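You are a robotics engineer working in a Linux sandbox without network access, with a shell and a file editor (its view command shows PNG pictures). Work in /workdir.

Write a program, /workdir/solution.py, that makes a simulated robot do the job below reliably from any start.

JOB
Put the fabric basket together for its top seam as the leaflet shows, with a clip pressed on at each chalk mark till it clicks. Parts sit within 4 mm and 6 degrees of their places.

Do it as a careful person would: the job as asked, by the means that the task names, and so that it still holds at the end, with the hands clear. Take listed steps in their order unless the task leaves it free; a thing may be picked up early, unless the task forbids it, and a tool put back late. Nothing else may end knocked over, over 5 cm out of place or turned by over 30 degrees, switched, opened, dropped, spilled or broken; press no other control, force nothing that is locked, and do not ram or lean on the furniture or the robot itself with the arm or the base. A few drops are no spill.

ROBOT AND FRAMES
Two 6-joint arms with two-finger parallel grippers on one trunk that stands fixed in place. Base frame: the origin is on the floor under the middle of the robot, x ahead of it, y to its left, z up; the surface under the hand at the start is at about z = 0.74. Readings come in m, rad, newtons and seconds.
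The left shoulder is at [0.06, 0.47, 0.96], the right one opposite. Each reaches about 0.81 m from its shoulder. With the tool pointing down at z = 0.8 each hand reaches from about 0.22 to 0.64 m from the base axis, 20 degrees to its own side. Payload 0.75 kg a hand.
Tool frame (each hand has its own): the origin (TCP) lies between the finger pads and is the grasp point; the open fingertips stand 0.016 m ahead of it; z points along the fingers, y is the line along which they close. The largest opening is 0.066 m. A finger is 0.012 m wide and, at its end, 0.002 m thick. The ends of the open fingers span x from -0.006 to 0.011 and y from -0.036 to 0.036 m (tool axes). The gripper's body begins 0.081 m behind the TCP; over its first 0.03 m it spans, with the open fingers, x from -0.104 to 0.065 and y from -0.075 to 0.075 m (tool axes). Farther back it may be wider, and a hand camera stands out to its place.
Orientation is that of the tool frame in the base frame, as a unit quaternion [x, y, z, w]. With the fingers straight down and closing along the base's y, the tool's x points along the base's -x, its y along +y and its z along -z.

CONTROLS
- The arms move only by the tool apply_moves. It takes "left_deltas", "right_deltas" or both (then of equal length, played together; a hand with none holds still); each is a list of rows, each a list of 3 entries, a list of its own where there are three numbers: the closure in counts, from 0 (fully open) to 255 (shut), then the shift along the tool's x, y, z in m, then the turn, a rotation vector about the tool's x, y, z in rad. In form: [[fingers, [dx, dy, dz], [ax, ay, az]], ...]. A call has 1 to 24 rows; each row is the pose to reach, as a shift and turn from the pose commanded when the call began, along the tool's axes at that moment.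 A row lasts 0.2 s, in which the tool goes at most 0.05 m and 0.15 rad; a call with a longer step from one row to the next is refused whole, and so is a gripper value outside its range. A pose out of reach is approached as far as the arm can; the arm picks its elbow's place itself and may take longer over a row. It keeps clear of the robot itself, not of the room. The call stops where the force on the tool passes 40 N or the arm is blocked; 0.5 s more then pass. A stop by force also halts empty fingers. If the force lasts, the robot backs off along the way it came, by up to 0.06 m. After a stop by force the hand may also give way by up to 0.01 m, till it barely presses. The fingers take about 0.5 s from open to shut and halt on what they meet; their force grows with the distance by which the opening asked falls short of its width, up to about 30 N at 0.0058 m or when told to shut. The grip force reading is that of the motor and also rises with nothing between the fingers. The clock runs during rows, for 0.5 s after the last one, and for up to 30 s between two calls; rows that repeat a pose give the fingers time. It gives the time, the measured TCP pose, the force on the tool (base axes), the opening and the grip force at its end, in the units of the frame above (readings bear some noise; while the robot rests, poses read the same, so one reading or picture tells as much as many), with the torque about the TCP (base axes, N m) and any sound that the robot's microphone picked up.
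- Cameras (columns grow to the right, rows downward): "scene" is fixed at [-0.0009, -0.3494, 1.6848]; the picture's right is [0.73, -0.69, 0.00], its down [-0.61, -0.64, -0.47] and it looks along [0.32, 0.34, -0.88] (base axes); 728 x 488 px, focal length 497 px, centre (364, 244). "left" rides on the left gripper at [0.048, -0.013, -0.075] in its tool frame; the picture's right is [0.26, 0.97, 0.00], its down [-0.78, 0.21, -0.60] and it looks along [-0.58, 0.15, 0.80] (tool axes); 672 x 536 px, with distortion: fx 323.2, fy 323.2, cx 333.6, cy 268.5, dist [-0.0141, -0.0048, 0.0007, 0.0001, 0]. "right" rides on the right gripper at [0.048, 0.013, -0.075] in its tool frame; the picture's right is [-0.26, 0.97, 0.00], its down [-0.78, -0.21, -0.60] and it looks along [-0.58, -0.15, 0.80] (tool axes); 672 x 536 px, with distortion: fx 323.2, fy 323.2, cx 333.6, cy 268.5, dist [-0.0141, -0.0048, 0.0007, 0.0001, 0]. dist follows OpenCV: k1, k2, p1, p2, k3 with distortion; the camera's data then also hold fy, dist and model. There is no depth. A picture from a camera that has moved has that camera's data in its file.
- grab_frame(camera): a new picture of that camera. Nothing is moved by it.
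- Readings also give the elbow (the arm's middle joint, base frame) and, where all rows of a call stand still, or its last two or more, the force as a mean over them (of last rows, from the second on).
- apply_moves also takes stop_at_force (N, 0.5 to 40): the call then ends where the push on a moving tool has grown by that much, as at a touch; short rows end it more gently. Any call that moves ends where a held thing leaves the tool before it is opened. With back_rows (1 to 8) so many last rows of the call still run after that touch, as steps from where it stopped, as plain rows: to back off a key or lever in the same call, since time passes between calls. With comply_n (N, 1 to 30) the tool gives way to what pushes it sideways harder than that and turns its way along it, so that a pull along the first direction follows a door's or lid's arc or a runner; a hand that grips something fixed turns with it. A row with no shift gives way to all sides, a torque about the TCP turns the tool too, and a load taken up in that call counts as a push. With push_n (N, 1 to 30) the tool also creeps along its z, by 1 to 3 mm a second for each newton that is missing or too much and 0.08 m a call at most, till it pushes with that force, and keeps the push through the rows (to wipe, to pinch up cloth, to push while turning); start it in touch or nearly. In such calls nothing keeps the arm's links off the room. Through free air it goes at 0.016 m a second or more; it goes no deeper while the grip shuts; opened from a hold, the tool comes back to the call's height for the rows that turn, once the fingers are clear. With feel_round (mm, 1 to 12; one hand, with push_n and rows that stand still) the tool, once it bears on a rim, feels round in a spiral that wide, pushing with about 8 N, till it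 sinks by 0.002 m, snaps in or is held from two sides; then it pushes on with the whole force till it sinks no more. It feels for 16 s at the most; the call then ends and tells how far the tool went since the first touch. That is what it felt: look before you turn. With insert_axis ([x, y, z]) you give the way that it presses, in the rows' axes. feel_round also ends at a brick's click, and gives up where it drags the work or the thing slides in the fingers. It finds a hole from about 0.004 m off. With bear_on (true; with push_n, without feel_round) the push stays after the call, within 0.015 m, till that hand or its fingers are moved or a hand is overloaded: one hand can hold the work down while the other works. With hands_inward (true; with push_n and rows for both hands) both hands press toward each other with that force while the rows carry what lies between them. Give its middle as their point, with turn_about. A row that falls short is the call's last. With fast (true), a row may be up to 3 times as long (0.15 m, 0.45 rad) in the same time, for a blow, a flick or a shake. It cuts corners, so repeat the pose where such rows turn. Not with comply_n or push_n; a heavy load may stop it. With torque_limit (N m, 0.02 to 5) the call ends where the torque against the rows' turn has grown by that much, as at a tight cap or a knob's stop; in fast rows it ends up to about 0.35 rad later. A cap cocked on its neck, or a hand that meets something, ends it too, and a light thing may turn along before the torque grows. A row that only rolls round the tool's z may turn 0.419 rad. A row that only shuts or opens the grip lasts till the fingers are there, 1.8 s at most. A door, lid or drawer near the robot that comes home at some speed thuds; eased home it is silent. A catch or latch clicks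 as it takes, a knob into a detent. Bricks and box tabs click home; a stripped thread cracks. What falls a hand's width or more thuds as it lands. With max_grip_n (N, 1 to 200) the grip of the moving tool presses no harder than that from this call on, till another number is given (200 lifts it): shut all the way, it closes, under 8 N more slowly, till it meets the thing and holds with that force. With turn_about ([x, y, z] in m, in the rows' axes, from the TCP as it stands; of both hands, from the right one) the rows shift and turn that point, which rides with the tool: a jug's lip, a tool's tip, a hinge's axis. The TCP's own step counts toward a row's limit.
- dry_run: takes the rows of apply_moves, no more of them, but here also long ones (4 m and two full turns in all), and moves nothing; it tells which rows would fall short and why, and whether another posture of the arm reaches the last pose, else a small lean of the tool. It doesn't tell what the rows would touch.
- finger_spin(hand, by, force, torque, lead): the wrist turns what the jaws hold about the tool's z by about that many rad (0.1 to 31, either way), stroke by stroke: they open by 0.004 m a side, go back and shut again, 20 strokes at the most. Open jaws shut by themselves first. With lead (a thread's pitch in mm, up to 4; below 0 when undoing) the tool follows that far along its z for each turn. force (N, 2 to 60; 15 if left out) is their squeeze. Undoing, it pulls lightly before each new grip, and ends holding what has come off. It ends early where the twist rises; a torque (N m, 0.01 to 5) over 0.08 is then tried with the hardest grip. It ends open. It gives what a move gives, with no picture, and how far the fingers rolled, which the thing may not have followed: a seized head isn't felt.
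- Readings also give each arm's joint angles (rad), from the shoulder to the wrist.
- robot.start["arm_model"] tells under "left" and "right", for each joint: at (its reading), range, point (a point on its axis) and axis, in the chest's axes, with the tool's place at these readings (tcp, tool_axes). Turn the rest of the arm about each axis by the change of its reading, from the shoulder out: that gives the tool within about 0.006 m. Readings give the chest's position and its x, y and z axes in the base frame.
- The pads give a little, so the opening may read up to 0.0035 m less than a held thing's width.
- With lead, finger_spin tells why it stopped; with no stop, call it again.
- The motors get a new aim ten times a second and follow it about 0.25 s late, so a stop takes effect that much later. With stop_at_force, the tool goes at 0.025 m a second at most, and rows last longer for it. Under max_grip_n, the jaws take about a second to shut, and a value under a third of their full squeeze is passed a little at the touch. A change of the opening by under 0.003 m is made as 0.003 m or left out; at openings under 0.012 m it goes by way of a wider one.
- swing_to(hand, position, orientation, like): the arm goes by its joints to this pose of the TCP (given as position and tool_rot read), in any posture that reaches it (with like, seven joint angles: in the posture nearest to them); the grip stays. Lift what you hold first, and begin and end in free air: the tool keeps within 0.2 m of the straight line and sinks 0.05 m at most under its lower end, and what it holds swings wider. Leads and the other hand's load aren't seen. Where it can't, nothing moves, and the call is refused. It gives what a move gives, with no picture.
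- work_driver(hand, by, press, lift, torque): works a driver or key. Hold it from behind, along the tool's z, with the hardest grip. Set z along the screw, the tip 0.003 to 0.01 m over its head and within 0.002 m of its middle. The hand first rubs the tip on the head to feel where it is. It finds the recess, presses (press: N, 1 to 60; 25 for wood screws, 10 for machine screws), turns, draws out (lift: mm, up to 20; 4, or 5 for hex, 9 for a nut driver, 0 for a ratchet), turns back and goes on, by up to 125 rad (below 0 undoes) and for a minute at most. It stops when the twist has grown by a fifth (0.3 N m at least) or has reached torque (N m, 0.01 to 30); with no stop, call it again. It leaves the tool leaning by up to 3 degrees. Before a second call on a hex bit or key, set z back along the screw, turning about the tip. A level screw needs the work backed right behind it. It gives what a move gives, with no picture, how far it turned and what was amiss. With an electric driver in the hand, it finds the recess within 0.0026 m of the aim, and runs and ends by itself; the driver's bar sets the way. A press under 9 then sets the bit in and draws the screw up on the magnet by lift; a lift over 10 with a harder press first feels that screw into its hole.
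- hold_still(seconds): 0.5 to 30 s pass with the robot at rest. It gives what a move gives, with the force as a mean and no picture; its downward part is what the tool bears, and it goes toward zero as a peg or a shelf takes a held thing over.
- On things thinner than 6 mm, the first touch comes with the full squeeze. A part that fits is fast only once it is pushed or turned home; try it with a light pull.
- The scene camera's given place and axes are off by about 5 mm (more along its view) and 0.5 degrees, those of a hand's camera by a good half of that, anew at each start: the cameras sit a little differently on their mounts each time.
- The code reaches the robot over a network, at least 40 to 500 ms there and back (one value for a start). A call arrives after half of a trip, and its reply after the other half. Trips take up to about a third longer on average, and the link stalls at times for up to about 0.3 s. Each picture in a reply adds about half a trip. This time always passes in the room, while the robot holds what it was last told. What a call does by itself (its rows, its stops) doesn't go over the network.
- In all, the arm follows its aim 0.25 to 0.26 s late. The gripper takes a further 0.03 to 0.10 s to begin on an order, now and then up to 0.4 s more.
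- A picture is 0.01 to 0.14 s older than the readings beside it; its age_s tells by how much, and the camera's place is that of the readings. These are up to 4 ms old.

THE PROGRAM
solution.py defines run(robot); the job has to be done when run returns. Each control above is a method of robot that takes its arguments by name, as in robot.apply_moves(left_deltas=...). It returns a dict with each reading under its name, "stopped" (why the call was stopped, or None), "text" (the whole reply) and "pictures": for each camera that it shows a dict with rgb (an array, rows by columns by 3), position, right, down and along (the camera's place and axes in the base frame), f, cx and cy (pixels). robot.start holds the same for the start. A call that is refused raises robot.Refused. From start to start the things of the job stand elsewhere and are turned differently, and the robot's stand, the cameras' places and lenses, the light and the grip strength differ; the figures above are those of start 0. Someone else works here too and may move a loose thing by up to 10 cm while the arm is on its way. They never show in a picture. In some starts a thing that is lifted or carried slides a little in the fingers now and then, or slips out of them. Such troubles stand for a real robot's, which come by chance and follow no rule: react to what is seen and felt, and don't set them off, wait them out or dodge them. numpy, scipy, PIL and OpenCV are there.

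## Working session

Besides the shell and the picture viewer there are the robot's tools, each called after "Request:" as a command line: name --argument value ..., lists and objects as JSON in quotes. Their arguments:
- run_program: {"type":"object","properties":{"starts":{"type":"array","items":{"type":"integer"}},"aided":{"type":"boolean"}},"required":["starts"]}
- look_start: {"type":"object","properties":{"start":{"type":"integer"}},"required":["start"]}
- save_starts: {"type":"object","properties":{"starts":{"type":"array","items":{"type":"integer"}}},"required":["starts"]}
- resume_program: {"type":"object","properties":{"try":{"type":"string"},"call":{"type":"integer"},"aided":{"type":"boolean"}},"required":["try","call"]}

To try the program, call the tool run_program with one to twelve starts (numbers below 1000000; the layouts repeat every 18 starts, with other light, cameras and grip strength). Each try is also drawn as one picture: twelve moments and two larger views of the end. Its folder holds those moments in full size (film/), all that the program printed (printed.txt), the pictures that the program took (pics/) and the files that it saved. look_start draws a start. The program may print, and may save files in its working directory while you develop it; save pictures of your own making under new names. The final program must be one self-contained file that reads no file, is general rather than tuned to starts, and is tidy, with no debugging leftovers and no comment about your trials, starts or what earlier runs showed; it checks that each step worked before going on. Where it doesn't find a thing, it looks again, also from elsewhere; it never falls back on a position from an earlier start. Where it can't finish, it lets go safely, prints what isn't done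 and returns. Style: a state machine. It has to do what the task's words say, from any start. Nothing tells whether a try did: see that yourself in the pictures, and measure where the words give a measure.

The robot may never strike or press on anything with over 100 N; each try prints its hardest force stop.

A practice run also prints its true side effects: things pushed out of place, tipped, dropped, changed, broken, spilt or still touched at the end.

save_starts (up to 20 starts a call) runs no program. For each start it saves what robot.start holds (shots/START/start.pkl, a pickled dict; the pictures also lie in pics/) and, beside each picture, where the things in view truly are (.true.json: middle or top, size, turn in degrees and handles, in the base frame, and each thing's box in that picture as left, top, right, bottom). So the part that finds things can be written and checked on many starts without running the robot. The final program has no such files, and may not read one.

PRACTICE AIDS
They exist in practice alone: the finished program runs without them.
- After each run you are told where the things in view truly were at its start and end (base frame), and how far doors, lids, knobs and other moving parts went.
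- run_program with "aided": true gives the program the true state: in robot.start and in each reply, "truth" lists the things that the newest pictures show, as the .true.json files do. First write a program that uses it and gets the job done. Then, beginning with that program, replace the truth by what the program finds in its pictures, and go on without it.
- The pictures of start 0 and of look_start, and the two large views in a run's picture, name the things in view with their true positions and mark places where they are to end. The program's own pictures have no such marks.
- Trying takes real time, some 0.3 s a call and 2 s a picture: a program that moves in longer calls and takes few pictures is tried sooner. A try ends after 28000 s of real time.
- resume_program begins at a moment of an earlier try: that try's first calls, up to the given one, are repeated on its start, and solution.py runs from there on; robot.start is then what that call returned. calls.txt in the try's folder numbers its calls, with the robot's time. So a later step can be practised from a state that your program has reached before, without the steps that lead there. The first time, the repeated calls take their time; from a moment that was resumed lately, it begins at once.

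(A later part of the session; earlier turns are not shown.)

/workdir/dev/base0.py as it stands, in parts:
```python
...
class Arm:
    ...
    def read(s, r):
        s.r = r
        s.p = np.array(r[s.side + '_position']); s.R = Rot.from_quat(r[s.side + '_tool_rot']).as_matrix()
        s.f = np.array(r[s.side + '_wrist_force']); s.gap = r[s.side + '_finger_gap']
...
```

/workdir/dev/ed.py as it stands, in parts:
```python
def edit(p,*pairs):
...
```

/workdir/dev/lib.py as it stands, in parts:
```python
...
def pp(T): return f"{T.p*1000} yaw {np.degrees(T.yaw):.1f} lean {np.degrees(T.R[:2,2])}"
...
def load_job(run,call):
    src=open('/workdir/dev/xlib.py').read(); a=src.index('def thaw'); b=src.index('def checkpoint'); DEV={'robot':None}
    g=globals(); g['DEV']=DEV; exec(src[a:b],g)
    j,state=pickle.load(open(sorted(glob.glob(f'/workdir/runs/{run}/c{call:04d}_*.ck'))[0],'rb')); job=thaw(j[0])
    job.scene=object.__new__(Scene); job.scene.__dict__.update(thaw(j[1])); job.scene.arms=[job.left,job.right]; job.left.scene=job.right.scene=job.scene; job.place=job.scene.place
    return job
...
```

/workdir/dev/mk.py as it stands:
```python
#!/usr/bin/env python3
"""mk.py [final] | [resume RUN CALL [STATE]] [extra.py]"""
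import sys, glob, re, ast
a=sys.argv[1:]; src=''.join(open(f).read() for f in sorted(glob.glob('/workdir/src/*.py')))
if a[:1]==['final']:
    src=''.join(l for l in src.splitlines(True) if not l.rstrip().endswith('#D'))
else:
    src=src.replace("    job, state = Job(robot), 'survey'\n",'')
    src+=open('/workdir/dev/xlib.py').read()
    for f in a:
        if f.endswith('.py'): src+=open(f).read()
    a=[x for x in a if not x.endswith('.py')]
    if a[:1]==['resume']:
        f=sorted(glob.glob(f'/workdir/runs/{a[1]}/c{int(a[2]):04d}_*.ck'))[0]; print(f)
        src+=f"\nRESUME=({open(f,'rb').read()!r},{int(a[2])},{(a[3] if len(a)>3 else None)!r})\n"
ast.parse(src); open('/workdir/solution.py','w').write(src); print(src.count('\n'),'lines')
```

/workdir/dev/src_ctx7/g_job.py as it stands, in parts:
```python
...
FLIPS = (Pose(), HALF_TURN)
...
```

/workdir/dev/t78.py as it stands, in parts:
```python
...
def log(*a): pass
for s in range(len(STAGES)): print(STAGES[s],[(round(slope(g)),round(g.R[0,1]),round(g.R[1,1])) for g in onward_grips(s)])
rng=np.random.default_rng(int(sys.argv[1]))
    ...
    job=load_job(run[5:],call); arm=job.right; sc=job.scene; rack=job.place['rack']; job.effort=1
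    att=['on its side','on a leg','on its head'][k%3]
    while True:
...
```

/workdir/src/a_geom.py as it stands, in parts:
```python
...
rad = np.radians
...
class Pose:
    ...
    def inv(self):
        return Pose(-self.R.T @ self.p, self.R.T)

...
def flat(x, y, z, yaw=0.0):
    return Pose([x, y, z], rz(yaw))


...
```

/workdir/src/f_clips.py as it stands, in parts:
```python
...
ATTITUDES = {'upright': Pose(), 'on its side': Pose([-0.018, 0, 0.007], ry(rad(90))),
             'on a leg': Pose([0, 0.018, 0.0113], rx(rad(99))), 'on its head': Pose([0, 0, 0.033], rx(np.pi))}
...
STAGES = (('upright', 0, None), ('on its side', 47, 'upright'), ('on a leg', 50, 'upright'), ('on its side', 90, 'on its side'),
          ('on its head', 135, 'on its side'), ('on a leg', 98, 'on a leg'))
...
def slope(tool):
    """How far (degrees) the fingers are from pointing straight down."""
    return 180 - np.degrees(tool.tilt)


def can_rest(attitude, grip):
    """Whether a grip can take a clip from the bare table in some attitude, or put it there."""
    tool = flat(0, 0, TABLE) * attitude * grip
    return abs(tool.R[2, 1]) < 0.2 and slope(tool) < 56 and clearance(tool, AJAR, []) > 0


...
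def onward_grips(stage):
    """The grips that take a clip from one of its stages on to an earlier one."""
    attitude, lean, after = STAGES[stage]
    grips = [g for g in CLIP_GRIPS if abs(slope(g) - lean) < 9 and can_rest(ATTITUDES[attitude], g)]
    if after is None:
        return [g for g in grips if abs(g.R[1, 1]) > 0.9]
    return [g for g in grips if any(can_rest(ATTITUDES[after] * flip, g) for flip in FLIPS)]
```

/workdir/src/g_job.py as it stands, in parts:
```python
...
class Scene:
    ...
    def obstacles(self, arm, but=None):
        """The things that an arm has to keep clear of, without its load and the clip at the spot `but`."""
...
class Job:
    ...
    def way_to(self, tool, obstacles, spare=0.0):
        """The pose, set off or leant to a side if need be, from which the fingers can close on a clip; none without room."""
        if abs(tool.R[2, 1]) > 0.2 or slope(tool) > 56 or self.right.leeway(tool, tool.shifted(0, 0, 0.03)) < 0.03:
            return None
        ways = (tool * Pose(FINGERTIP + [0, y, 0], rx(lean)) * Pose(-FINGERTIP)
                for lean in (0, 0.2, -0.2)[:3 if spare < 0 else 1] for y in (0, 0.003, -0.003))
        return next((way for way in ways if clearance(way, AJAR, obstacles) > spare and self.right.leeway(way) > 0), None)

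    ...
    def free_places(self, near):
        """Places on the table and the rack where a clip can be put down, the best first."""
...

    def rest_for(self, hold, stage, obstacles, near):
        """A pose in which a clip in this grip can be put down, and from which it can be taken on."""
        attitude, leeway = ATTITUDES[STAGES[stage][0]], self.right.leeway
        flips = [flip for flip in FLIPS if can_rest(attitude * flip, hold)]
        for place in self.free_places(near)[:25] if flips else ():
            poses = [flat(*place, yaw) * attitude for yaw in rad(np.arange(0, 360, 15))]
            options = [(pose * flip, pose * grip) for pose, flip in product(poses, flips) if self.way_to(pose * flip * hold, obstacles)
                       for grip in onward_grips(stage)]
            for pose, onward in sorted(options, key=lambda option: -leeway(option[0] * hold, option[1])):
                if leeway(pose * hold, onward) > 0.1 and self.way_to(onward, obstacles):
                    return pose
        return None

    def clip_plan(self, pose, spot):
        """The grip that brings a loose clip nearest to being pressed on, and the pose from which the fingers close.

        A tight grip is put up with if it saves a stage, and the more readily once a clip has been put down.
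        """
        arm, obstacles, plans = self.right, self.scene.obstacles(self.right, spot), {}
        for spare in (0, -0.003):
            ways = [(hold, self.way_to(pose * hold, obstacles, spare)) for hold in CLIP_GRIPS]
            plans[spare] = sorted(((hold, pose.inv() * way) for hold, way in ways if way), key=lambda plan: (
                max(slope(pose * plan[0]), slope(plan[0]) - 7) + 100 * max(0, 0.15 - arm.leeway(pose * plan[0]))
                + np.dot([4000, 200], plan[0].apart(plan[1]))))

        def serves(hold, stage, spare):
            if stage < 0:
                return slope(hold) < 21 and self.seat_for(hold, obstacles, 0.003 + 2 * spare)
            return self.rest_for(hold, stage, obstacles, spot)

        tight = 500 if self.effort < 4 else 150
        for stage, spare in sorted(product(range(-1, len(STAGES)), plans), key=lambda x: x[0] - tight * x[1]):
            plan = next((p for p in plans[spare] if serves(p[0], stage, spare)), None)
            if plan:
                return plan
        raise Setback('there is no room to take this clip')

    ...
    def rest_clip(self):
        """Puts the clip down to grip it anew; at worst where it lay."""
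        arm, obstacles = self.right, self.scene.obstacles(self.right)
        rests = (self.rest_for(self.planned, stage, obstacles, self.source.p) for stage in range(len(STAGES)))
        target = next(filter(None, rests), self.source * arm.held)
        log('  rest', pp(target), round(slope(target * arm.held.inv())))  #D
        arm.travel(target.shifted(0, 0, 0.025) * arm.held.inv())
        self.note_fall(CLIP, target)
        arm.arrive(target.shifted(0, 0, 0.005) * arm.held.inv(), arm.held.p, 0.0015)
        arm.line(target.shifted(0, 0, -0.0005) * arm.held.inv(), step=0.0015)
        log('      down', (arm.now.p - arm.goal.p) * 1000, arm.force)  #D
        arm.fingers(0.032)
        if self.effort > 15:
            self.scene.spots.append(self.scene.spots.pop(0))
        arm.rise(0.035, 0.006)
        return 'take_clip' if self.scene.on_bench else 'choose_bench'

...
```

```bash
cd /workdir; cat src/a_geom.py src/d_hand.py src/e_arm.py
```

```text
from contextlib import suppress
from functools import lru_cache
from itertools import product

import numpy as np
import cv2
from scipy.optimize import least_squares
from scipy.spatial.transform import Rotation

rad = np.radians
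DOWN = np.diag([-1.0, 1.0, -1.0])
UP = np.array([0.0, 0.0, 1.0])


# ---------------------------------------------------------------- geometry

def turn(vector):
    return cv2.Rodrigues(np.asarray(vector, float))[0]


def turn_of(R):
    return Rotation.from_matrix(R).as_rotvec()


def rx(a):
    return turn([a, 0, 0])


def ry(a):
    return turn([0, a, 0])


def rz(a):
    return turn([0, 0, a])


def unit(v):
    return v / (np.linalg.norm(v, axis=-1, keepdims=True) + 1e-12)


def wrap(a, period=2 * np.pi):
    return (a + period / 2) % period - period / 2


class Pose:
    """A rigid placement: position p and rotation R."""

    def __init__(self, p=(0, 0, 0), R=None):
        self.p = np.array(p, float)
        self.R = np.eye(3) if R is None else np.array(R, float)

    def __mul__(self, other):
        return Pose(self.p + self.R @ other.p, self.R @ other.R)

    def __call__(self, points):
        return np.asarray(points, float) @ self.R.T + self.p

    def inv(self):
        return Pose(-self.R.T @ self.p, self.R.T)

    def shifted(self, *d):
        return Pose(self.p + np.ravel(d), self.R)

    def turned(self, R, about):
        """Turned by R, given in the outer axes, about an outer point."""
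        return Pose(about + R @ (self.p - about), R @ self.R)

    def toward(self, other, share):
        return Pose(self.p + share * (other.p - self.p),
                    self.R @ turn(share * turn_of(self.R.T @ other.R)))

    def apart(self, other):
        return np.linalg.norm(self.p - other.p), np.linalg.norm(turn_of(self.R.T @ other.R))

    @property
    def yaw(self):
        return np.arctan2(self.R[1, 0], self.R[0, 0])

    @property
    def tilt(self):
        return np.arccos(np.clip(self.R[2, 2], -1, 1))


def flat(x, y, z, yaw=0.0):
    return Pose([x, y, z], rz(yaw))


HALF_TURN = flat(0, 0, 0, np.pi)
FLIPS = (Pose(), HALF_TURN)


# ---------------------------------------------------------------- the hand as its camera sees it

OPEN, AJAR = 0.066, 0.026


def camera_mount(side):
    s = 1 if side == 'right' else -1
    u, _, v = np.linalg.svd(np.array([[-0.2565 * s, 0.9665, 0.001], [-0.7763, -0.206 * s, -0.5957],
                                      [-0.5759, -0.153 * s, 0.803]]).T)
    return Pose([0.0483, 0.0127 * s, -0.0748], u @ v)


# A finger in mm of the tool frame, y counted outward from its pad: hulls, then three straight edges.
FINGER_HULLS = (
    [(9, 0, 14), (-2, 0, 14), (9, 1.5, 14), (-2, 1.5, 14), (14.5, 12, -14), (14, 1, -14), (-22, 4, -48), (-22, 20, -48),
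     (14, 2, -48), (14, 24, -48)],
    [(x, y, z) for x, z, low, high in ((14.5, -16, 1, 12), (22, -42, 4, 24), (27.5, -48, 5, 27), (28, -54, 5, 27),
                                       (20, -64, 3, 27), (-24, -64, 3, 27)) for y in (low, high)],
    [(x, y, z) for x, z in ((19, -58), (19, -70), (-30, -58), (-30, -70)) for y in (-2, 34)])
FINGER_EDGES = (((6.5, 0, 13.6), (0.5, -0.15, 13.3), 5), ((-3.4, 0.4, 9), (-16.3, 3.8, -30), 20),
                ((9.6, 1.1, 10), (14, 10.3, -11), 20))


def hide_fingers(shot, tool, gap, margin=5):
    mask = np.zeros((shot.h, shot.w), np.uint8)
    for s in (-1, 1):
        for hull in FINGER_HULLS:
            at = shot.project(tool(np.array(hull) * [1, s, 1] / 1000 + [0, s * gap / 2, 0]))
            cv2.fillConvexPoly(mask, cv2.convexHull(np.round(at).astype(np.int32)), 1)
    mask = cv2.dilate(mask, cv2.getStructuringElement(cv2.MORPH_ELLIPSE, (2 * margin + 1,) * 2))
    mask[:2] = mask[-2:] = mask[:, :2] = mask[:, -2:] = 1
    shot.free = (1 - mask).astype(np.float32)


def white_balance(picture, side):
    """The gains that give the open fingers their usual grey."""
    shot = Shot(picture, camera_mount(side))
    hide_fingers(shot, Pose(), 0.066, 0)
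    grey = np.median(shot.rgb[cv2.erode(1 - shot.free, np.ones((15, 15))) > 0.5], 0) + 1
    return np.clip(np.array([1.06, 1, 0.97]) * grey[1] / grey, 0.85, 1.15) ** 0.8


def find_mount(picture, side, gap):
    """Where the camera sits on the hand, from the edges of the open fingers. Gives pose and share."""
    shot, nominal = Shot(picture), camera_mount(side)
    P, T, inner = [], [], []
    for s in (-1, 1):
        for a, b, n in FINGER_EDGES:
            line = np.linspace(a, b, n) * [1, s, 1] / 1000 + [0, s * gap / 2, 0]
            P.append(line)
            T.append(np.tile(line[-1] - line[0], (n, 1)))
            inner.append(np.tile([0.002, s * (gap / 2 + 0.003), -0.005], (n, 1)))
    P, T, inner = np.vstack(P), np.vstack(T), np.vstack(inner)
    spread = np.array([0.002, 0.002, 0.003, 0.007, 0.007, 0.007])
    x = np.zeros(6)

    def seen(x, points=P):
        shot.camera = Pose(nominal.p + x[:3], turn(x[3:]) @ nominal.R)
        return shot.project(points)

    for reach in (22, 14, 8, 4, 2):
        at = seen(x)
        normal = unit((seen(x, P + 0.01 * T) - at)[:, ::-1] * [1, -1])
        normal *= np.sign(((at - seen(x, inner)) * normal).sum(1))[:, None]
        offset, clear = find_edges(shot, at, normal, [('light', -1)] * len(P), reach)
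        goal = at + offset[:, None] * normal
        for width in np.geomspace(reach, max(0.2 * reach, 0.7), 5):
            miss = ((goal - seen(x)) * normal).sum(1)
            J = np.stack([((seen(x + 1e-6 * e) - seen(x)) * normal).sum(1) / 1e-6 for e in np.eye(6)], 1)
            weight = ramp(clear, 0.05, 0.3) / (1 + (miss / width) ** 2) / (1 + width) ** 2
            x = x + np.linalg.solve(J.T @ (J * weight[:, None]) + np.diag(spread ** -2),
                                    J.T @ (weight * miss) - x / spread ** 2)
    seen(x)
    return shot.camera, np.mean((np.abs(miss) < 1.5) & (clear > 0.1))


@lru_cache
def hand_points(gap):
    """Points on the hand's surface (tool frame), and the room that each of them needs."""
    sections = np.array([(16, -3, 9, 0, 2), (-14, -11, 15, 0, 12), (-48, -22, 28, 3, 27), (-78, -22, 22, 0, 32)])
    points = []
    for z in (16, 12, 8, 3, -3, -10, -20, -30, -40, -50, -64):
        _, x0, x1, y0, y1 = (np.interp(-z, -sections[:, 0], column) for column in sections.T)
        points += [(x, s * (500 * gap + y), z) for x in np.linspace(x0, x1, 4) for y in (y0, y1) for s in (-1, 1)]
    for low, high in (((-22, -76, -102), (22, 76, -78)), ((40, -28, -92), (66, 28, -68)),
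                      ((-106, -30, -140), (-48, 30, -88)), ((-32, -34, -215), (32, 34, -102))):
        box = np.stack(np.meshgrid(*(np.linspace(a, b, int((b - a) / 16) + 2) for a, b in zip(low, high))), -1).reshape(-1, 3)
        points += list(box[((box == low) | (box == high)).any(1)])
    points = np.array(points) / 1000
    return points, np.interp(-points[:, 2], (-0.016, 0.08), (0.0005, 0.006))


def clearance(pose, gap, obstacles, carried=np.zeros((0, 3))):
    """How much room (m) the hand has to spare at a pose, with the points that it carries."""
    points, need = hand_points(gap)
    points, need = pose(np.vstack([points, carried])), np.r_[need, np.zeros(len(carried))]
    room = points[:, 2] - TABLE
    for model, place in obstacles:
        local = place.inv()(points)
        near = (np.abs(local - model.bounds.mean(0)) < np.ptp(model.bounds, axis=0) / 2 + 0.03).all(1)
        if near.any():
            room[near] = np.minimum(room[near], -model.depth_in(local[near]))
    return min(0.024, (room - need).min())


# ---------------------------------------------------------------- the arms

SHOULDER = {'left': np.array([0.06, 0.47, 0.96]), 'right': np.array([0.06, -0.47, 0.96])}
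FLANGE = np.array([[0, 0, 1], [0, 1, 0], [-1, 0, 0.0]])
UPPER, ELBOW_OFFSET, FOREARM, HAND = 0.3, 0.0596, 0.3, 0.1997
LIMITS = np.array([[-2.9, 2.9], [-1.7, 1.15], [0.55, 3.0], [-2.0, 2.0], [0.3, 2.12], [-2.96, 2.96]])
STICKING = np.array([0.0026, 0.0102, 0.0078, 0.004, 0.0037, 0.003])  # rad that an aim must lead a joint to move it
STIFFNESS = np.array([300, 300, 300, 100, 100, 100])  # N m / rad


def joints_for(side, pose):
    """The six joint angles for a tool pose; a pose too far away gives a stretched elbow."""
    w = pose.p - HAND * pose.R[:, 2] - SHOULDER[side]
    swing, r = np.arctan2(w[1], w[0]), np.hypot(w[0], w[1])
    link, kink = np.hypot(ELBOW_OFFSET, UPPER), np.arctan2(ELBOW_OFFSET, UPPER)
    bend = np.arccos(np.clip((w @ w - link ** 2 - FOREARM ** 2) / (2 * link * FOREARM), -1, 1))
    lift = np.arctan2(r, w[2]) - np.arctan2(FOREARM * np.sin(bend), link + FOREARM * np.cos(bend)) - kink
    M = (rz(swing) @ ry(lift + bend + kink - np.pi / 2)).T @ pose.R @ FLANGE.T
    return np.array([swing, lift, bend + kink, np.arctan2(M[1, 0], -M[2, 0]),
                     np.arccos(np.clip(M[0, 0], -1, 1)), np.arctan2(M[0, 1], M[0, 2])])


def pose_at(side, q):
    upper, fore = rz(q[0]) @ ry(q[1]), rz(q[0]) @ ry(q[1] + q[2] - np.pi / 2)
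    R = fore @ rx(q[3]) @ ry(q[4]) @ rx(q[5]) @ FLANGE
    return Pose(SHOULDER[side] + upper @ [ELBOW_OFFSET, 0, UPPER] + FOREARM * fore[:, 0] + HAND * R[:, 2], R)


class Setback(Exception):
    """A step didn't work out."""


class Blocked(Setback):
    """A move was out of reach or was stopped on its way."""


class Astray(Setback):
    """The basket isn't seen where it stood."""


class Arm:
    """One arm. Poses are true ones: the joints' offsets are learned from what its camera sees."""

    def __init__(self, robot, side, scene):
        self.robot, self.side, self.scene = robot, side, scene
        self.offset = np.zeros(6)
        self.mount = camera_mount(side)
        self.mounts, self.sightings = [], []
        self.grip, self.gentle, self.load, self.held, self.heard = 0, False, None, None, ''
        self.take(robot.start)
        self.restart()
        self.balance = white_balance(robot.start['pictures'][side], side)
        self.learn_mount(robot.start['pictures'][side])

    def call(self, control, **arguments):
        try:
            return getattr(self.robot, control)(**arguments)
        except self.robot.Refused as refusal:
            self.want = self.aim - self.bias
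            raise Blocked(str(refusal)) from refusal

    def take(self, reply):
        read = Pose(reply[self.side + '_position'], Rotation.from_quat(reply[self.side + '_tool_rot']).as_matrix())
        self.q = joints_for(self.side, read)
        self.gap = reply[self.side + '_finger_gap']
        self.force = np.array(reply[self.side + '_wrist_force'])
        self.heard += str(reply.get('heard') or '')

    def restart(self):
        """Takes the measured joints as the commanded ones."""
        self.want, self.aim = self.q.copy(), self.q.copy()
        self.way, self.bias, self.biases = np.zeros(6), np.zeros(6), []

    @property
    def now(self):
        return pose_at(self.side, self.q + self.offset)

    @property
    def goal(self):
        return pose_at(self.side, self.want + self.offset)

    def joints(self, pose):
        return joints_for(self.side, pose) - self.offset

    def leeway(self, *poses):
        """How far (rad) the joints stay inside their working range at the poses; negative out of reach."""
        q = np.array([self.joints(pose) for pose in poses])
        return min((q - LIMITS[:, 0]).min(), (LIMITS[:, 1] - q).min())

    def room(self, pose, obstacles):
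        """The room to spare around the hand, the elbow and the load, which may droop."""
        q = self.joints(pose)
        carried = pose.inv()(SHOULDER[self.side] + rz(q[0]) @ ry(q[1]) @ [0, 0, UPPER] + 0.035 * np.vstack([np.eye(3), -np.eye(3)]))
        if self.load:
            load = self.held(self.load.P[::len(self.load.P) // 150 + 1])
            carried = np.vstack([carried, load - 0.2 * np.outer(np.linalg.norm(load, axis=1), pose.R[2])])
        return clearance(pose, round(self.gap, 3), obstacles, carried)

    # ------------------------------------------------------------ moving

    def aims_for(self, path):
        """The aims that make the joints follow a path: each leads its joint by the friction's share."""
        aims = []
        for q in path:
            self.way = np.clip(self.way + (q - self.want) / 0.001, -1, 1)
            self.want = q
            aims.append(q + self.bias + STICKING * self.way)
        return aims

    def send(self, aims, **options):
        """Plays joint aims, one a row; steps that are too long for a row are split."""
        path, last = [], self.aim
        for q in aims:
            far, angle = pose_at(self.side, last).apart(pose_at(self.side, q))
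            n = int(max(far / 0.045, angle / 0.135, np.abs(q - last).max() / 0.2)) + 1
            path += [last + (q - last) * (i + 1) / n for i in range(n)]
            last = q
        for first in range(0, len(path), 24):
            part = path[first:first + 24]
            back = pose_at(self.side, self.aim).inv()
            steps = [back * pose_at(self.side, q) for q in part]
            rows = [[self.grip, s.p.tolist(), turn_of(s.R).tolist()] for s in steps]
            reply = self.call('apply_moves', **{self.side + '_deltas': rows}, **options)
            self.take(reply)
            DEV.setdefault('moves', []).append((DEV['robot'].n, self.side, np.array([self.aim] + part), self.q, self.force, self.grip, self.want))  #D
            self.aim = part[-1]
            if reply['stopped']:
                self.restart()
                raise Blocked(reply['stopped'])
            if 'out of reach' in reply['text'] or np.abs(self.q - self.aim).max() > 0.1:
                self.reset_aim()
                raise Blocked('the arm has fallen short')

    def reset_aim(self):
        """After a row that fell short, the commanded pose is unknown: a short swing upward sets it anew."""
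        self.restart()
        q = self.joints(self.raised(self.goal, self.goal.p[2] + 0.02))
        pose = pose_at(self.side, q)
        self.take(self.call('swing_to', hand=self.side, position=pose.p.tolist(), like=np.insert(q, 2, 0).tolist(),
                            orientation=Rotation.from_matrix(pose.R).as_quat().tolist()))
        self.want = self.aim = q

    def straight(self, start, pose, step):
        if self.leeway(pose) < min(-0.05, self.leeway(start)):
            raise Blocked('out of reach')
        far, angle = start.apart(pose)
        n = int(max(far, 0.25 * angle) / step) + 1
        return [self.joints(start.toward(pose, (i + 1) / n)) for i in range(n)]

    def line(self, *poses, step=0.02, **options):
        """Straight moves through the poses, with at most `step` metres a row."""
        path = sum((self.straight(a, b, step) for a, b in zip((self.goal,) + poses, poses)), [])
        self.send(self.aims_for(path), **options)

    def raised(self, pose, height):
        """The pose at a height or above it, drawn toward the shoulder where reach demands it."""
        high = pose.shifted(0, 0, max(0, height - pose.p[2]))
        inward = unit((SHOULDER[self.side] - pose.p) * [1, 1, 0])
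        need = min(0, self.leeway(pose))
        return max((high.shifted(inward * d) for d in np.arange(0, 0.2, 0.005)), key=lambda p: min(need, self.leeway(p)))

    def rise(self, by, step=0.008):
        self.line(self.raised(self.goal, self.goal.p[2] + by), step=step)

    def travel(self, pose, step=0.035):
        """Up to the lowest height that is free, across by the joints and down again."""
        start, obstacles = self.goal, self.scene.obstacles(self)
        for height in np.arange(min(start.p[2], pose.p[2]), 1.07, 0.015):
            ends = self.raised(start, height), self.raised(pose, height)
            a, b = self.joints(ends[0]), self.joints(ends[1])
            n = int(max(ends[0].apart(ends[1])[0], 0.27 * np.abs(a - b).max()) / step) + 1
            across = [a + (b - a) * i / n for i in range(n + 1)]
            if all(self.room(pose_at(self.side, q + self.offset), obstacles) > 0.015 for q in across):
                break
        up, down = self.straight(start, ends[0], step), self.straight(ends[1], pose, step)
        aims = self.aims_for(up)
        if self.biases:
            self.bias = min(self.biases, key=lambda known: np.abs(known[0] - down[-1]) @ [2, 2, 2, 1, 1, 0.3])[1]
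        self.send(aims + self.aims_for(across[1:] + down))

    def arrive(self, pose, point=(0, 0, 0), within=0.001, weights=np.diag([1, 1, 0.6]), rise=0.02, tries=3):
        """Comes down onto a pose by a short stroke, which friction lets repeat well, till `point` is on its place."""
        q, top = self.joints(pose), self.raised(pose, pose.p[2] + rise)
        onward = np.where(self.joints(pose.shifted(0, 0, -0.01)) - q > -0.0005, 1, -1)
        run_up = onward * np.array([0.005, 0.003, 0.005, 0.008, 0.006, 0.012])
        shoulder = np.eye(6)[1] * (onward[1] > 0) * np.clip(0.024 - (q - self.joints(top))[1], 0, 0.024)
        stroke = [self.joints(top.toward(pose, s)) - (1 - s) * run_up - (1 - s) ** 2 * shoulder
                  for s in (0, 0.22, 0.45, 0.67, 0.86, 1)]
        for gain in [0.85] + [0.55] * (tries - 1):
            self.send(self.aims_for(self.straight(self.goal, top, 0.02)[:-1] + stroke[:1] + stroke))
            now = self.now
            miss, twist = pose(point) - now(point), turn_of(pose.R @ now.R.T)
            log('      stroke', (weights @ miss) * 1000, twist * 1000)  #D
            if np.linalg.norm(weights @ miss) < within and np.linalg.norm(twist) < 0.009 or miss[2] < -0.007 and self.force[2] > 9:
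                break
            twist *= ramp(np.linalg.norm(twist), 0.002, 0.008)
            self.bias = self.bias + gain * (self.joints(pose.turned(turn(twist), pose(point)).shifted(miss)) - q)
        self.biases = [(q, self.bias)] + self.biases[:40]
        if np.linalg.norm(miss) > 0.006:
            self.bias, self.biases = np.zeros(6), []
            raise Blocked('something is in the way')

    def sink(self, *poses, step=0.002, **options):
        """Goes down through the poses; a setback if the load stays behind."""
        self.line(*poses, step=step, **options)
        log('      sink', (self.now.p - self.goal.p) * 1000, turn_of(self.now.R @ self.goal.R.T) * 1000, self.force)  #D
        if self.now.apart(self.goal)[0] > 0.003 and self.force[2] > 5.5:
            raise Blocked('it does not go in')

    def press(self, *newtons):
        """Pushes straight down with one force after the other, a row each."""
        drop = np.array([self.goal.p[2] - pose_at(self.side, self.want + self.offset + 1e-4 * e).p[2] for e in np.eye(6)])
        rest, = self.aims_for([self.want])
        self.send([rest + force * drop / 1e-4 / STIFFNESS for force in newtons])

    def fingers(self, gap):
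        grip = int(round(255 * (1 - gap / OPEN)))
        if gap > 0:
            self.load = self.held = None
        if grip != self.grip:
            self.grip = grip
            self.send([self.aim] * 2, **({'max_grip_n': 200} if self.gentle else {}))
            self.gentle = False

    def close_on(self, thickness):
        """Shuts the fingers in small steps, so that they don't knock what they meet."""
        gaps = np.r_[thickness + np.array([0.0101, 0.0067, 0.0033, 0]), 0, 0]
        rows = [[int(round(255 * (1 - gap / OPEN))), [0, 0, 0], [0, 0, 0]] for gap in gaps]
        self.grip = 255
        self.take(self.call('apply_moves', **{self.side + '_deltas': rows}))

    def squeeze(self, newtons):
        """Limits the grip's force till the fingers move next."""
        self.gentle = True
        self.send([self.aim] * 2, max_grip_n=newtons)

    @property
    def holding(self):
        return self.load is not None and self.gap > 0.0006

    # ------------------------------------------------------------ looking

    def look(self):
        picture = self.call('grab_frame', camera=self.side)['pictures'][self.side]
        if self.gap > 0.064 and len(self.mounts) < 7:
            self.learn_mount(picture)
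        shot = Shot(picture, self.now * self.mount, self.balance)
        shot.q = self.q
        hide_fingers(shot, self.now, self.gap)
        return shot

    def learn_mount(self, picture):
        mount, share = find_mount(picture, self.side, self.gap)
        if share > 0.5:
            nominal = camera_mount(self.side).R
            self.mounts.append(np.r_[mount.p, turn_of(mount.R @ nominal.T)])
            x = np.median(self.mounts, 0)
            self.mount = Pose(x[:3], turn(x[3:]) @ nominal)

    def learn(self, shot, pose, level, height, name):
        """Refits the joints' offsets to all sightings of upright things, which stood still under one name."""
        seen = shot.camera.inv() * pose * Pose([0, 0, height])
        self.sightings.append((name, level + height, shot.q, seen))

        def misses(offset):
            groups = {}
            for key, z, q, seen in self.sightings:
                groups.setdefault(key, []).append((pose_at(self.side, q + offset) * self.mount * seen, z))
            out = [offset / 0.025]
            for group in groups.values():
                v = np.array([np.r_[T.p - [0, 0, z], T.R[:2, 2], wrap(T.yaw - group[0][0].yaw, np.pi)] for T, z in group])
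                out.append(((v - np.median(v, 0) * [1, 1, 0, 0, 0, 1]) / [0.001, 0.001, 0.001, 0.007, 0.007, 0.004]).ravel())
            return np.concatenate(out)

        self.offset = least_squares(misses, self.offset, loss='soft_l1', x_scale=0.01, max_nfev=15).x
        shot.camera = pose_at(self.side, shot.q + self.offset) * self.mount
        return shot.camera * seen * Pose([0, 0, -height])

    def view(self, point, distance, yaw, slant):
        """The tool pose that shows a point in the free part of the picture, looking along yaw, slant from upright."""
        R = rz(yaw) @ ry(rad(25) - slant) @ DOWN
        sight = unit(self.mount.R @ [0, -0.2, 1])
        return Pose(point - R @ (self.mount.p + distance * sight), R)

    def look_at(self, point, distance, swing=0.0, slant=25, screens=()):
        """Looks at a point past some screens, swung (degrees) from the shoulder's line of sight, as far as there is room."""
        outward, obstacles = np.arctan2(*(point - SHOULDER[self.side])[1::-1]), self.scene.obstacles(self)
        changes = [(a, b, c) for a in range(-180, 180, 20) for b in range(-25, 40, 5) for c in (1, 1.25, 1.6)]
        for a, b, c in sorted(changes, key=lambda x: np.hypot(x[0] / 2, x[1]) + 45 * (x[2] - 1)):
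            pose = self.view(point, distance * c, outward + rad(swing + a), rad(slant + b))
            sight = np.linspace(point, pose(self.mount.p), 20)[2:]
            if any(model.depth_in(place.inv()(sight)).max() > -0.004 for model, place in screens):
                continue
            if self.leeway(pose, pose.shifted(0, 0, 0.02)) > 0.08 and self.room(pose, obstacles) > 0.018:
                self.travel(pose)
                return self.look()
        raise Blocked('there is no place to look from')
```

```bash
cd /workdir; cat > dev/t79.py <<'E'
exec(open('/workdir/dev/lib.py').read())
def log(*a): pass
run='041_start57'
calls=[int(x.split('/c')[-1][:4]) for x in sorted(glob.glob(f'runs/{run}/c*_take_clip.ck'))]
print(calls)
for call in [c for c in calls if c>330][1:5]:
    job=load_job(run,call); arm=job.right; sc=job.scene; rack=job.place['rack']; job.effort=1
    print(call,pp(rack),pp(job.place['shell']),np.round(rack.inv()(np.array(sc.spots))[:,:2]*1000).tolist())
    ob=sc.obstacles(arm)
    near=rack([-0.081,-0.099,0.02])
    print(np.round(rack.inv()(np.array(job.free_places(near)))*1000).astype(int).tolist())
    for g in onward_grips(5)+onward_grips(2):
        out=[]
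        for st in range(len(STAGES)):
            t0=time.time(); r=job.rest_for(g,st,ob,near)
            out.append(f"{st}:{None if r is None else np.round(rack.inv()(r.p)[:2]*1000)} {time.time()-t0:.1f}s")
        print(round(slope(g)),round(g.R[0,1]),out)
    break
E
timeout 500 python3 dev/t79.py
```

```text
[390, 410, 442, 466, 494, 527, 555, 582, 600, 619, 642, 659, 678, 699, 722, 741, 762, 791]
410 [ 401.03 -208.58  739.82] yaw 0.1 lean [0. 0.] [ 446.5  -463.89  738.95] yaw -0.1 lean [-0.39  0.16] [[-11.0, -93.0], [-74.0, -65.0], [-44.0, -35.0], [-80.0, 16.0], [-126.0, -3.0], [-27.0, 46.0], [19.0, 168.0], [-110.0, 192.0]]
[[-150, -185, 0], [-150, -220, 0], [-150, -260, 0], [-20, 0, 8], [-180, -100, 0], [-180, -80, 0], [-180, -60, 0], [-50, 190, 0], [-25, 190, 0], [-180, -40, 0], [-150, -300, 0], [-180, -20, 0], [-78, 60, 8], [-75, 220, 0], [-180, 0, 0], [-50, 220, 0], [-25, 220, 0], [0, 220, 0], [-180, 20, 0], [25, 220, 0], [-78, 80, 8], [50, 220, 0], [-75, 250, 0], [-100, 250, 0], [-50, 250, 0], [-180, 40, 0], [-25, 250, 0], [0, 250, 0], [-78, 100, 8], [25, 250, 0], [-180, 60, 0], [-125, 250, 0], [-20, 100, 8], [50, 250, 0], [-78, 120, 8], [-180, 80, 0], [-20, 120, 8], [-180, 100, 0], [-150, 220, 0], [-180, 120, 0], [-150, 250, 0]]
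90 -1 ['0:None 0.0s', '1:None 0.0s', '2:[-32. 250.] 1.6s', '3:None 0.0s', '4:None 0.0s', '5:[-167. -180.] 0.1s']
95 -1 ['0:None 0.0s', '1:None 0.0s', '2:None 1.6s', '3:None 0.0s', '4:None 0.0s', '5:[-163. -198.] 0.0s']
100 -1 ['0:None 0.0s', '1:None 0.0s', '2:None 1.5s', '3:None 0.0s', '4:None 0.0s', '5:[-20.  18.] 0.2s']
105 -1 ['0:None 0.0s', '1:None 0.0s', '2:None 1.3s', '3:None 0.0s', '4:None 0.0s', '5:[-137. -172.] 0.1s']
105 1 ['0:None 0.0s', '1:None 0.0s', '2:None 1.3s', '3:None 0.0s', '4:None 0.0s', '5:[-133. -190.] 0.0s']
100 1 ['0:None 0.0s', '1:None 0.0s', '2:None 1.4s', '3:None 0.0s', '4:None 0.0s', '5:[-20.  18.] 0.1s']
95 1 ['0:None 0.0s', '1:None 0.0s', '2:None 1.5s', '3:None 0.0s', '4:None 0.0s', '5:[-166. -194.] 0.0s']
90 1 ['0:None 0.0s', '1:None 0.0s', '2:[-32. 250.] 1.5s', '3:None 0.0s', '4:None 0.0s', '5:[-166. -194.] 0.1s']
50 -1 ['0:[-20.   0.] 0.6s', '1:None 0.0s', '2:[ 68. 220.] 0.8s', '3:None 0.0s', '4:None 0.0s', '5:[-32. 250.] 0.9s']
```

```bash
cd /workdir; for r in runs/04[01]_* runs/039_* runs/038_*; do echo $r $(grep -h "^.*  clip " $r/log.txt | sed -E 's/.*  clip (upright|on its side|on a leg|on its head).*/\1/' | sed 's/upright/U/;s/on its side/S/;s/on a leg/L/;s/on its head/H/' | tr -d '\n'); done
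```

```text
runs/040_start70
runs/041_start55 SUUUUUUUUULLU
runs/041_start57 UUUUUUSSSSSSSSSUU
runs/041_start59 UUUUUUULLUUU
runs/041_start66 UUUUUUULLU
runs/041_start68 UUUULLUUUUU
runs/041_start70 UULLUUUUUULLU
runs/041_start72 UUUUUUULLU
runs/041_start73 SUUUUUUUUSSUU
runs/041_start75 UUUUUUSSSSSSSSSSSSSSSSSSSS
runs/041_start76 UUUUUUUU
runs/039_start55
runs/038_start54 UUUUUUULLU
runs/038_start55
runs/038_start56 UUULLUUUUU
runs/038_start57
runs/038_start58 UUUUUUUU
runs/038_start59 UUUUUUULLUU
runs/038_start60 UUUULLUULLULSSUSSU
runs/038_start62 USSUUUUUUU
runs/038_start64 UUUUUUUU
runs/038_start66 UUUUUUULLLLLLLLLLLLLLLLLLLL
runs/038_start68 U
runs/038_start70 UULLLLLLLLLLLLLLLLLLLLgrep: runs/039_start55/log.txt: No such file or directory
```

```bash
cd /workdir; cat > /tmp/e6.py <<'E'
exec(open('dev/ed.py').read())
edit('g_job.py',(('    def rest_for(self, hold, stage, obstacles, near):','    def clip_plan(self, pose, spot):'),
'''    def rest_finder(self, obstacles, near):
        """A function that gives, for a grip and a stage, a pose in which the clip can be put down and taken on."""
        places, leeway = self.free_places(near), self.right.leeway

        @lru_cache(None)
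        def berths(stage, place):
            poses = [flat(*places[place], yaw) * ATTITUDES[STAGES[stage][0]] for yaw in rad(np.arange(0, 360, 15))]
            onward = [(pose, [pose * grip for grip in onward_grips(stage) if leeway(pose * grip) > 0.1]) for pose in poses]
            return [(pose, tool) for pose, tools in onward for tool in tools if self.way_to(tool, obstacles)]

        def rest_for(hold, stage):
            flips = [flip for flip in FLIPS if can_rest(ATTITUDES[STAGES[stage][0]] * flip, hold)]
            for place in range(len(places) if flips else 0):
                options = [(leeway(pose * flip * hold, tool), pose * flip) for pose, tool in berths(stage, place) for flip in flips]
                for room, pose in sorted(options, key=lambda option: -option[0]):
                    if room > 0.1 and self.way_to(pose * hold, obstacles):
                        return pose
            return None

        return rest_for

'''),
('''        arm, obstacles, plans = self.right, self.scene.obstacles(self.right, spot), {}
''','''        arm, obstacles, plans = self.right, self.scene.obstacles(self.right, spot), {}
        rest_for = self.rest_finder(obstacles, spot)
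'''),
('return self.rest_for(hold, stage, obstacles, spot)','return rest_for(hold, stage)'),
('''        arm, obstacles = self.right, self.scene.obstacles(self.right)
        rests = (self.rest_for(self.planned, stage, obstacles, self.source.p) for stage in range(len(STAGES)))
        target = next(filter(None, rests), self.source * arm.held)
''','''        arm, rest_for = self.right, self.rest_finder(self.scene.obstacles(self.right), self.source.p)
        target = next(filter(None, (rest_for(self.planned, stage) for stage in range(len(STAGES)))), self.source * arm.held)
'''))
E
cat dev/ed.py; python3 /tmp/e6.py; sed -n '/def free_places/,/def see_clip(/p' src/g_job.py; cat dev/lib.py | head -60
```

```text
def edit(p,*pairs):
    p='/workdir/src/'+p; s=open(p).read()
    for a,b in pairs:
        if isinstance(a,tuple):
            assert s.count(a[0])==1,(s.count(a[0]),a[0]); i=s.index(a[0]); j=s.index(a[1],i) if a[1] else len(s); s=s[:i]+b+s[j:]
        else:
            assert s.count(a)==1,(s.count(a),a); s=s.replace(a,b)
    open(p,'w').write(s)
    def free_places(self, near):
        """Places on the table and the rack where a clip can be put down, the best first."""
        rack, basket = self.place['rack'], self.place['shell']
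        table = [(x, y, 0) for x in np.arange(-0.15, 0.06, 0.025) for y in (0.19, 0.22, 0.25, -0.185, -0.22, -0.26, -0.3)]
        lanes = [(x, y, z) for x, z in ((-0.18, 0), (-0.078, 0.008), (-0.02, 0.008)) for y in np.arange(-0.1, 0.13, 0.02)]
        places = [p for p in rack(table + lanes) if all(np.linalg.norm((p - q)[:2]) > 0.04 for q in self.scene.spots if q is not near)
                  and all((np.abs(b.inv()(p)[:2]) > [0.18, 0.11]).any() for b in (basket, self.bench))]
        return sorted(places, key=lambda p: np.linalg.norm((p - near)[:2]) + 20 * (p[2] - TABLE) + 3 * max(0, rack.p[0] - 0.12 - p[0]))

    def rest_finder(self, obstacles, near):
        """A function that gives, for a grip and a stage, a pose in which the clip can be put down and taken on."""
        places, leeway = self.free_places(near), self.right.leeway

        @lru_cache(None)
        def berths(stage, place):
            poses = [flat(*places[place], yaw) * ATTITUDES[STAGES[stage][0]] for yaw in rad(np.arange(0, 360, 15))]
            onward = [(pose, [pose * grip for grip in onward_grips(stage) if leeway(pose * grip) > 0.1]) for pose in poses]
            return [(pose, tool) for pose, tools in onward for tool in tools if self.way_to(tool, obstacles)]

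        def rest_for(hold, stage):
            flips = [flip for flip in FLIPS if can_rest(ATTITUDES[STAGES[stage][0]] * flip, hold)]
            for place in range(len(places) if flips else 0):
                options = [(leeway(pose * flip * hold, tool), pose * flip) for pose, tool in berths(stage, place) for flip in flips]
                for room, pose in sorted(options, key=lambda option: -option[0]):
                    if room > 0.1 and self.way_to(pose * hold, obstacles):
                        return pose
            return None

        return rest_for

    def clip_plan(self, pose, spot):
        """The grip that brings a loose clip nearest to being pressed on, and the pose from which the fingers close.

        A tight grip is put up with if it saves a stage, and the more readily once a clip has been put down.
        """
        arm, obstacles, plans = self.right, self.scene.obstacles(self.right, spot), {}
        rest_for = self.rest_finder(obstacles, spot)
        for spare in (0, -0.003):
            ways = [(hold, self.way_to(pose * hold, obstacles, spare)) for hold in CLIP_GRIPS]
            plans[spare] = sorted(((hold, pose.inv() * way) for hold, way in ways if way), key=lambda plan: (
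                max(slope(pose * plan[0]), slope(plan[0]) - 7) + 100 * max(0, 0.15 - arm.leeway(pose * plan[0]))
                + np.dot([4000, 200], plan[0].apart(plan[1]))))

        def serves(hold, stage, spare):
            if stage < 0:
                return slope(hold) < 21 and self.seat_for(hold, obstacles, 0.003 + 2 * spare)
            return rest_for(hold, stage)

        tight = 500 if self.effort < 4 else 150
        for stage, spare in sorted(product(range(-1, len(STAGES)), plans), key=lambda x: x[0] - tight * x[1]):
            plan = next((p for p in plans[spare] if serves(p[0], stage, spare)), None)
            if plan:
                return plan
        raise Setback('there is no room to take this clip')

    def see_clip(self, spot):
import json, glob, pickle, sys, os, time
for _f in sorted(glob.glob('/workdir/src/*.py')): exec(compile(open(_f).read(), _f, 'exec'))
np.set_printoptions(precision=2, suppress=True, linewidth=220)
sys.path.insert(0,'/workdir/dev')
from mont import mont
def load(f):
    p = json.load(open(f.replace('.png', '.json'))); p['rgb'] = cv2.imread(f)[:, :, ::-1].copy(); return p
def draw(shot, fit, k=2, crop=True, pad=25):
    im = cv2.resize(shot.rgb[:, :, ::-1].astype(np.uint8), None, fx=k, fy=k, interpolation=cv2.INTER_CUBIC)
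    fits = fit if isinstance(fit, list) else [fit]; allp=[]
    for f in fits:
        if not hasattr(f, 'debug'): continue
        now, goal, good = f.debug[:3]; allp.append(now)
        for a, g in zip(now, good):
            cv2.circle(im, tuple(((a + 0.5) * k * 16 - 8).astype(int).tolist()), 18, (0, 255, 0) if g else (255, 0, 255), -1, cv2.LINE_AA, 4)
    if crop and allp:
        now=np.vstack(allp); lo = np.maximum((now.min(0) - pad) * k, 0).astype(int); hi = ((now.max(0) + pad) * k).astype(int)
        im = im[lo[1]:hi[1], lo[0]:hi[0]]
    return im
def tile(ims, out='/workdir/v/a.png', cols=3, size=(620,500), rot=True):
    o=[]
    for i in ims:
        s=min(size[0]/i.shape[1],size[1]/i.shape[0]); o.append(cv2.resize(i,None,fx=s,fy=s,interpolation=cv2.INTER_AREA if s<1 else cv2.INTER_CUBIC))
    mont(o,out,cols,1.0,rot)
def things(s):
    T={}
    for c in ['scene','left','right']:
        for t in json.load(open(f'/workdir/shots/{s}/pics/000_{c}.true.json'))['things']: T[(t['name'],tuple(t['centre']))]=t
    return list(T.values())
def true_pose(t): return flat(t['centre'][0],t['centre'][1],t['foot_top_z'][0],rad(t['yaw']))
def pp(T): return f"{T.p*1000} yaw {np.degrees(T.yaw):.1f} lean {np.degrees(T.R[:2,2])}"
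def mounted(f, side, mt, gap=0.066):
    p=load(f); sh=Shot(p); tool=sh.read*camera_mount(side).inv(); sh.camera=tool*mt; hide_fingers(sh,tool,gap); return sh
def best_fit(shot,model,T,prior=(0.015,)*3+(0.04,)*3,others=()):
    return fit_outline(shot,model,T,prior,(30,14,6),others=others)
def refine(make,x,steps,shots,its=3):
    x=np.array(x,float)
    def cost(x,keep=False):
        m=make(*x); c=[]
        for s in shots:
            f=fit_outline(s[0],m,s[1],(0.03,)*3+(0.1,)*3,reaches=())
            c.append(np.mean(np.minimum(f.debug[4]**2,2.5)))
            if keep: s[1]=f.pose
        return np.mean(c)
    cost(x,True); c0=cost(x,True); print(c0)
    for it in range(its):
        for i,st in enumerate(steps):
            if not st: continue
            e=np.eye(len(x))[i]*st; a,b=cost(x-e),cost(x+e); cur=a+b-2*c0
            t=np.clip((a-b)/(2*cur),-2,2) if cur>0 else np.sign(a-b)
            c=cost(x+t*e)
            if c<c0: x=x+t*e; c0=c
        c0=cost(x,True); print(x,c0,flush=True)
    return x
def undraw(f):
    d,P=pickle.load(open(f,'rb')); sh=Shot.__new__(Shot); sh.__dict__=d; sh.rgb,sh.free=[(cv2.imdecode(x,-1) if x.ndim==1 else x).astype(np.float32) for x in (sh.rgb,sh.free)]; sh.camera=Pose(*d['camera'])
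    return sh,[Pose(*p) for p in P]
def rectify(shot,T,xr,yr,z,k=16,plane='xy',grid=5):
    xs=np.arange(xr[0],xr[1],1/k); ys=np.arange(yr[1],yr[0],-1/k); X,Y=np.meshgrid(xs,ys); Z=np.full_like(X,z)
    P=np.stack({'xy':[X,Y,Z],'xz':[X,Z,Y],'yz':[Z,X,Y]}[plane],-1)/1000
```

```bash
cd /workdir; python3 - <<'E'
s=open('dev/t78.py').read()
s=s.replace("        for st in range(len(STAGES)):\n            target=job.rest_for(hold,st,ob,near)","        rf=job.rest_finder(ob,near)\n        for st in range(len(STAGES)):\n            target=rf(hold,st)")
s=s.replace("for s in range(len(STAGES)): print(STAGES[s]","for s in range(0): print(STAGES[s]")
open('dev/t78.py','w').write(s)
E
(timeout 420 python3 dev/t78.py 1 30 > /tmp/a.txt 2>&1 &  timeout 420 python3 dev/t78.py 2 30 > /tmp/b.txt 2>&1; wait); cat /tmp/a.txt /tmp/b.txt | sed 's/on its side/S/g;s/on a leg/L/g;s/on its head/H/g;s/upright/U/g'
```

```text
start55 -88 165: S 45/45 U 5/5 PRESS 20s
start57 -81 -99: L 19/80 L 49/50 U 0/0 PRESS 20s
start59 -16 56: H 35/145 H 45/135t S 35/55t U 0/0 PRESS 32s
start66 -36 174: S 25/65 S 45/45 U 5/5 PRESS 11s
start68 -26 149: L 29/70 L 49/50 U 0/0 PRESS 2s
start70 -77 -46: H 20/160 H 40/140 S 40/50 U 0/0 PRESS 15s
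start72 -28 199: S 35/55 S 45/45 U 5/5 PRESS 4s
start73 -175 164: L 34/65 L 49/50 U 5/5 PRESS 18s
start75 -16 98: H 45/135 H 45/135 H 45/135 H 45/135 S 5/95 S 40/50 U 5/5 PRESS 120s
start76 -82 -10: S 15/75 S 40/50 U 0/0 PRESS 1s
start55 -47 199: L 49/50 U 0/0 PRESS 10s
start57 -160 129: H 35/145 H 45/135t S 5/95 S 40/50 U 5/5 PRESS 90s
start59 -186 -35: S 25/65 S 45/45 U 5/5 PRESS 21s
start66 -83 -9: L 9/90 L 49/50 U 5/5 PRESS 14s
start68 -14 79: H 40/140t S 45/45t U 0/0 PRESS 5s
start70 -82 214: S 25/65 S 35/55 U 0/0 PRESS 30s
start55 -168 78: S 5/85t S 35/55 U 0/0 PRESS 11s
start57 -86 104: L 19/80 L 49/50 U 0/0 PRESS 15s
start59 -114 201: H 45/135 S 35/55 U 0/0 PRESS 22s
start66 -48 178: S 40/50 S 45/45 U 5/5 PRESS 22s
start68 -181 117: L 44/55t U 5/5 PRESS 3s
start70 -163 -142: H 45/135t S 35/55t U 0/0 PRESS 9s
start72 -119 202: S 35/55t S 45/45 U 5/5 PRESS 4s
start73 -178 -2: L 24/75 L 49/50 U 0/0 PRESS 7s
start75 -30 193: H 30/150 H 35/145 H 40/140 H 45/135 S 5/95 S 40/50 U 5/5 PRESS 103s
start76 -19 -77: S 15/75 S 45/45 U 5/5 PRESS 8s
start55 -78 161: L 9/90 L 49/50 U 5/5 PRESS 12s
start57 -169 29: H 35/145 H 45/135 S 5/85 S 45/45 U 0/0 PRESS 47s
start59 -34 212: S 20/110 S 45/45 U 5/5 PRESS 12s
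start66 -163 -76: L 9/90t L 49/50 U 0/0 PRESS 11s
start68 -18 -60: H 40/140t S 45/45 U 5/5 PRESS 11s
start70 -76 -81: S 5/85 S 20/70 S 35/55 U 0/0 PRESS 22s
start72 47 216: L 34/65 L 49/50 U 0/0 PRESS 5s
start73 -116 163: H 35/145 H 40/140 S 20/70 S 45/45 U 0/0 PRESS 53s
```

```bash
cd /workdir; cat > /tmp/e7.py <<'E'
exec(open('dev/ed.py').read())
edit('g_job.py',(('        places, leeway = self.free_places(near), self.right.leeway','        return rest_for\n'),
'''        places, leeway = self.free_places(near), self.right.leeway
        has_way = lru_cache(None)(lambda tool: self.way_to(tool, obstacles))

        @lru_cache(None)
        def berths(stage, place):
            poses = [flat(*places[place], yaw) * ATTITUDES[STAGES[stage][0]] for yaw in rad(np.arange(0, 360, 15))]
            return [(pose, pose * grip) for pose, grip in product(poses, onward_grips(stage)) if leeway(pose * grip) > 0.1]

        def rest_for(hold, stage):
            flips = [flip for flip in FLIPS if can_rest(ATTITUDES[STAGES[stage][0]] * flip, hold)]
            for place in range(len(places) if flips else 0):
                options = [(leeway(pose * flip * hold, onward), pose * flip, onward)
                           for pose, onward in berths(stage, place) for flip in flips]
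                for room, pose, onward in sorted(options, key=lambda option: -option[0]):
                    if room > 0.1 and has_way(onward) and self.way_to(pose * hold, obstacles):
                        return pose
            return None

'''))
E
python3 /tmp/e7.py; (timeout 200 python3 dev/t78.py 1 12 > /tmp/a.txt 2>&1 &  timeout 200 python3 dev/t78.py 2 12 > /tmp/b.txt 2>&1; wait); cat /tmp/a.txt /tmp/b.txt | sed 's/on its side/S/g;s/on a leg/L/g;s/on its head/H/g;s/upright/U/g'; python3 dev/mk.py && python3 dev/names.py
```

```text
start55 -88 165: S 45/45 U 5/5 PRESS 17s
start57 -81 -99: L 19/80 L 49/50 U 0/0 PRESS 17s
start59 -16 56: H 35/145 H 45/135t S 35/55t U 0/0 PRESS 18s
start66 -36 174: S 25/65 S 45/45 U 5/5 PRESS 7s
start68 -26 149: L 29/70 L 49/50 U 0/0 PRESS 1s
start70 -77 -46: H 20/160 H 40/140 S 40/50 U 0/0 PRESS 8s
start72 -28 199: S 35/55 S 45/45 U 5/5 PRESS 4s
start73 -175 164: L 34/65 L 49/50 U 5/5 PRESS 17s
start75 -16 98: H 45/135 H 45/135 H 45/135 H 45/135 S 5/95 S 40/50 U 5/5 PRESS 102s
start76 -82 -10: S 15/75 S 40/50 U 0/0 PRESS 2s
start55 -168 78: S 5/85t S 35/55 U 0/0 PRESS 11s
start57 -86 104: L 19/80 L 49/50 U 0/0 PRESS 13s
start59 -114 201: H 45/135 S 35/55 U 0/0 PRESS 11s
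start66 -48 178: S 40/50 S 45/45 U 5/5 PRESS 22s
start68 -181 117: L 44/55t U 5/5 PRESS 2s
start70 -163 -142: H 45/135t S 35/55t U 0/0 PRESS 7s
start72 -119 202: S 35/55t S 45/45 U 5/5 PRESS 4s
start73 -178 -2: L 24/75 L 49/50 U 0/0 PRESS 5s
start75 -30 193: H 30/150 H 35/145 H 40/140 H 45/135 S 5/95 S 40/50 U 5/5 PRESS 66s
start76 -19 -77: S 15/75 S 45/45 U 5/5 PRESS 9s
start55 -78 161: L 9/90 L 49/50 U 5/5 PRESS 10s
start57 -169 29: H 35/145 H 45/135 S 5/85 S 45/45 U 0/0 PRESS 32s
2152 lines
attr? shot __dict__ 2112
unused run
unused __mul__
unused __call__
unused __getattr__
```

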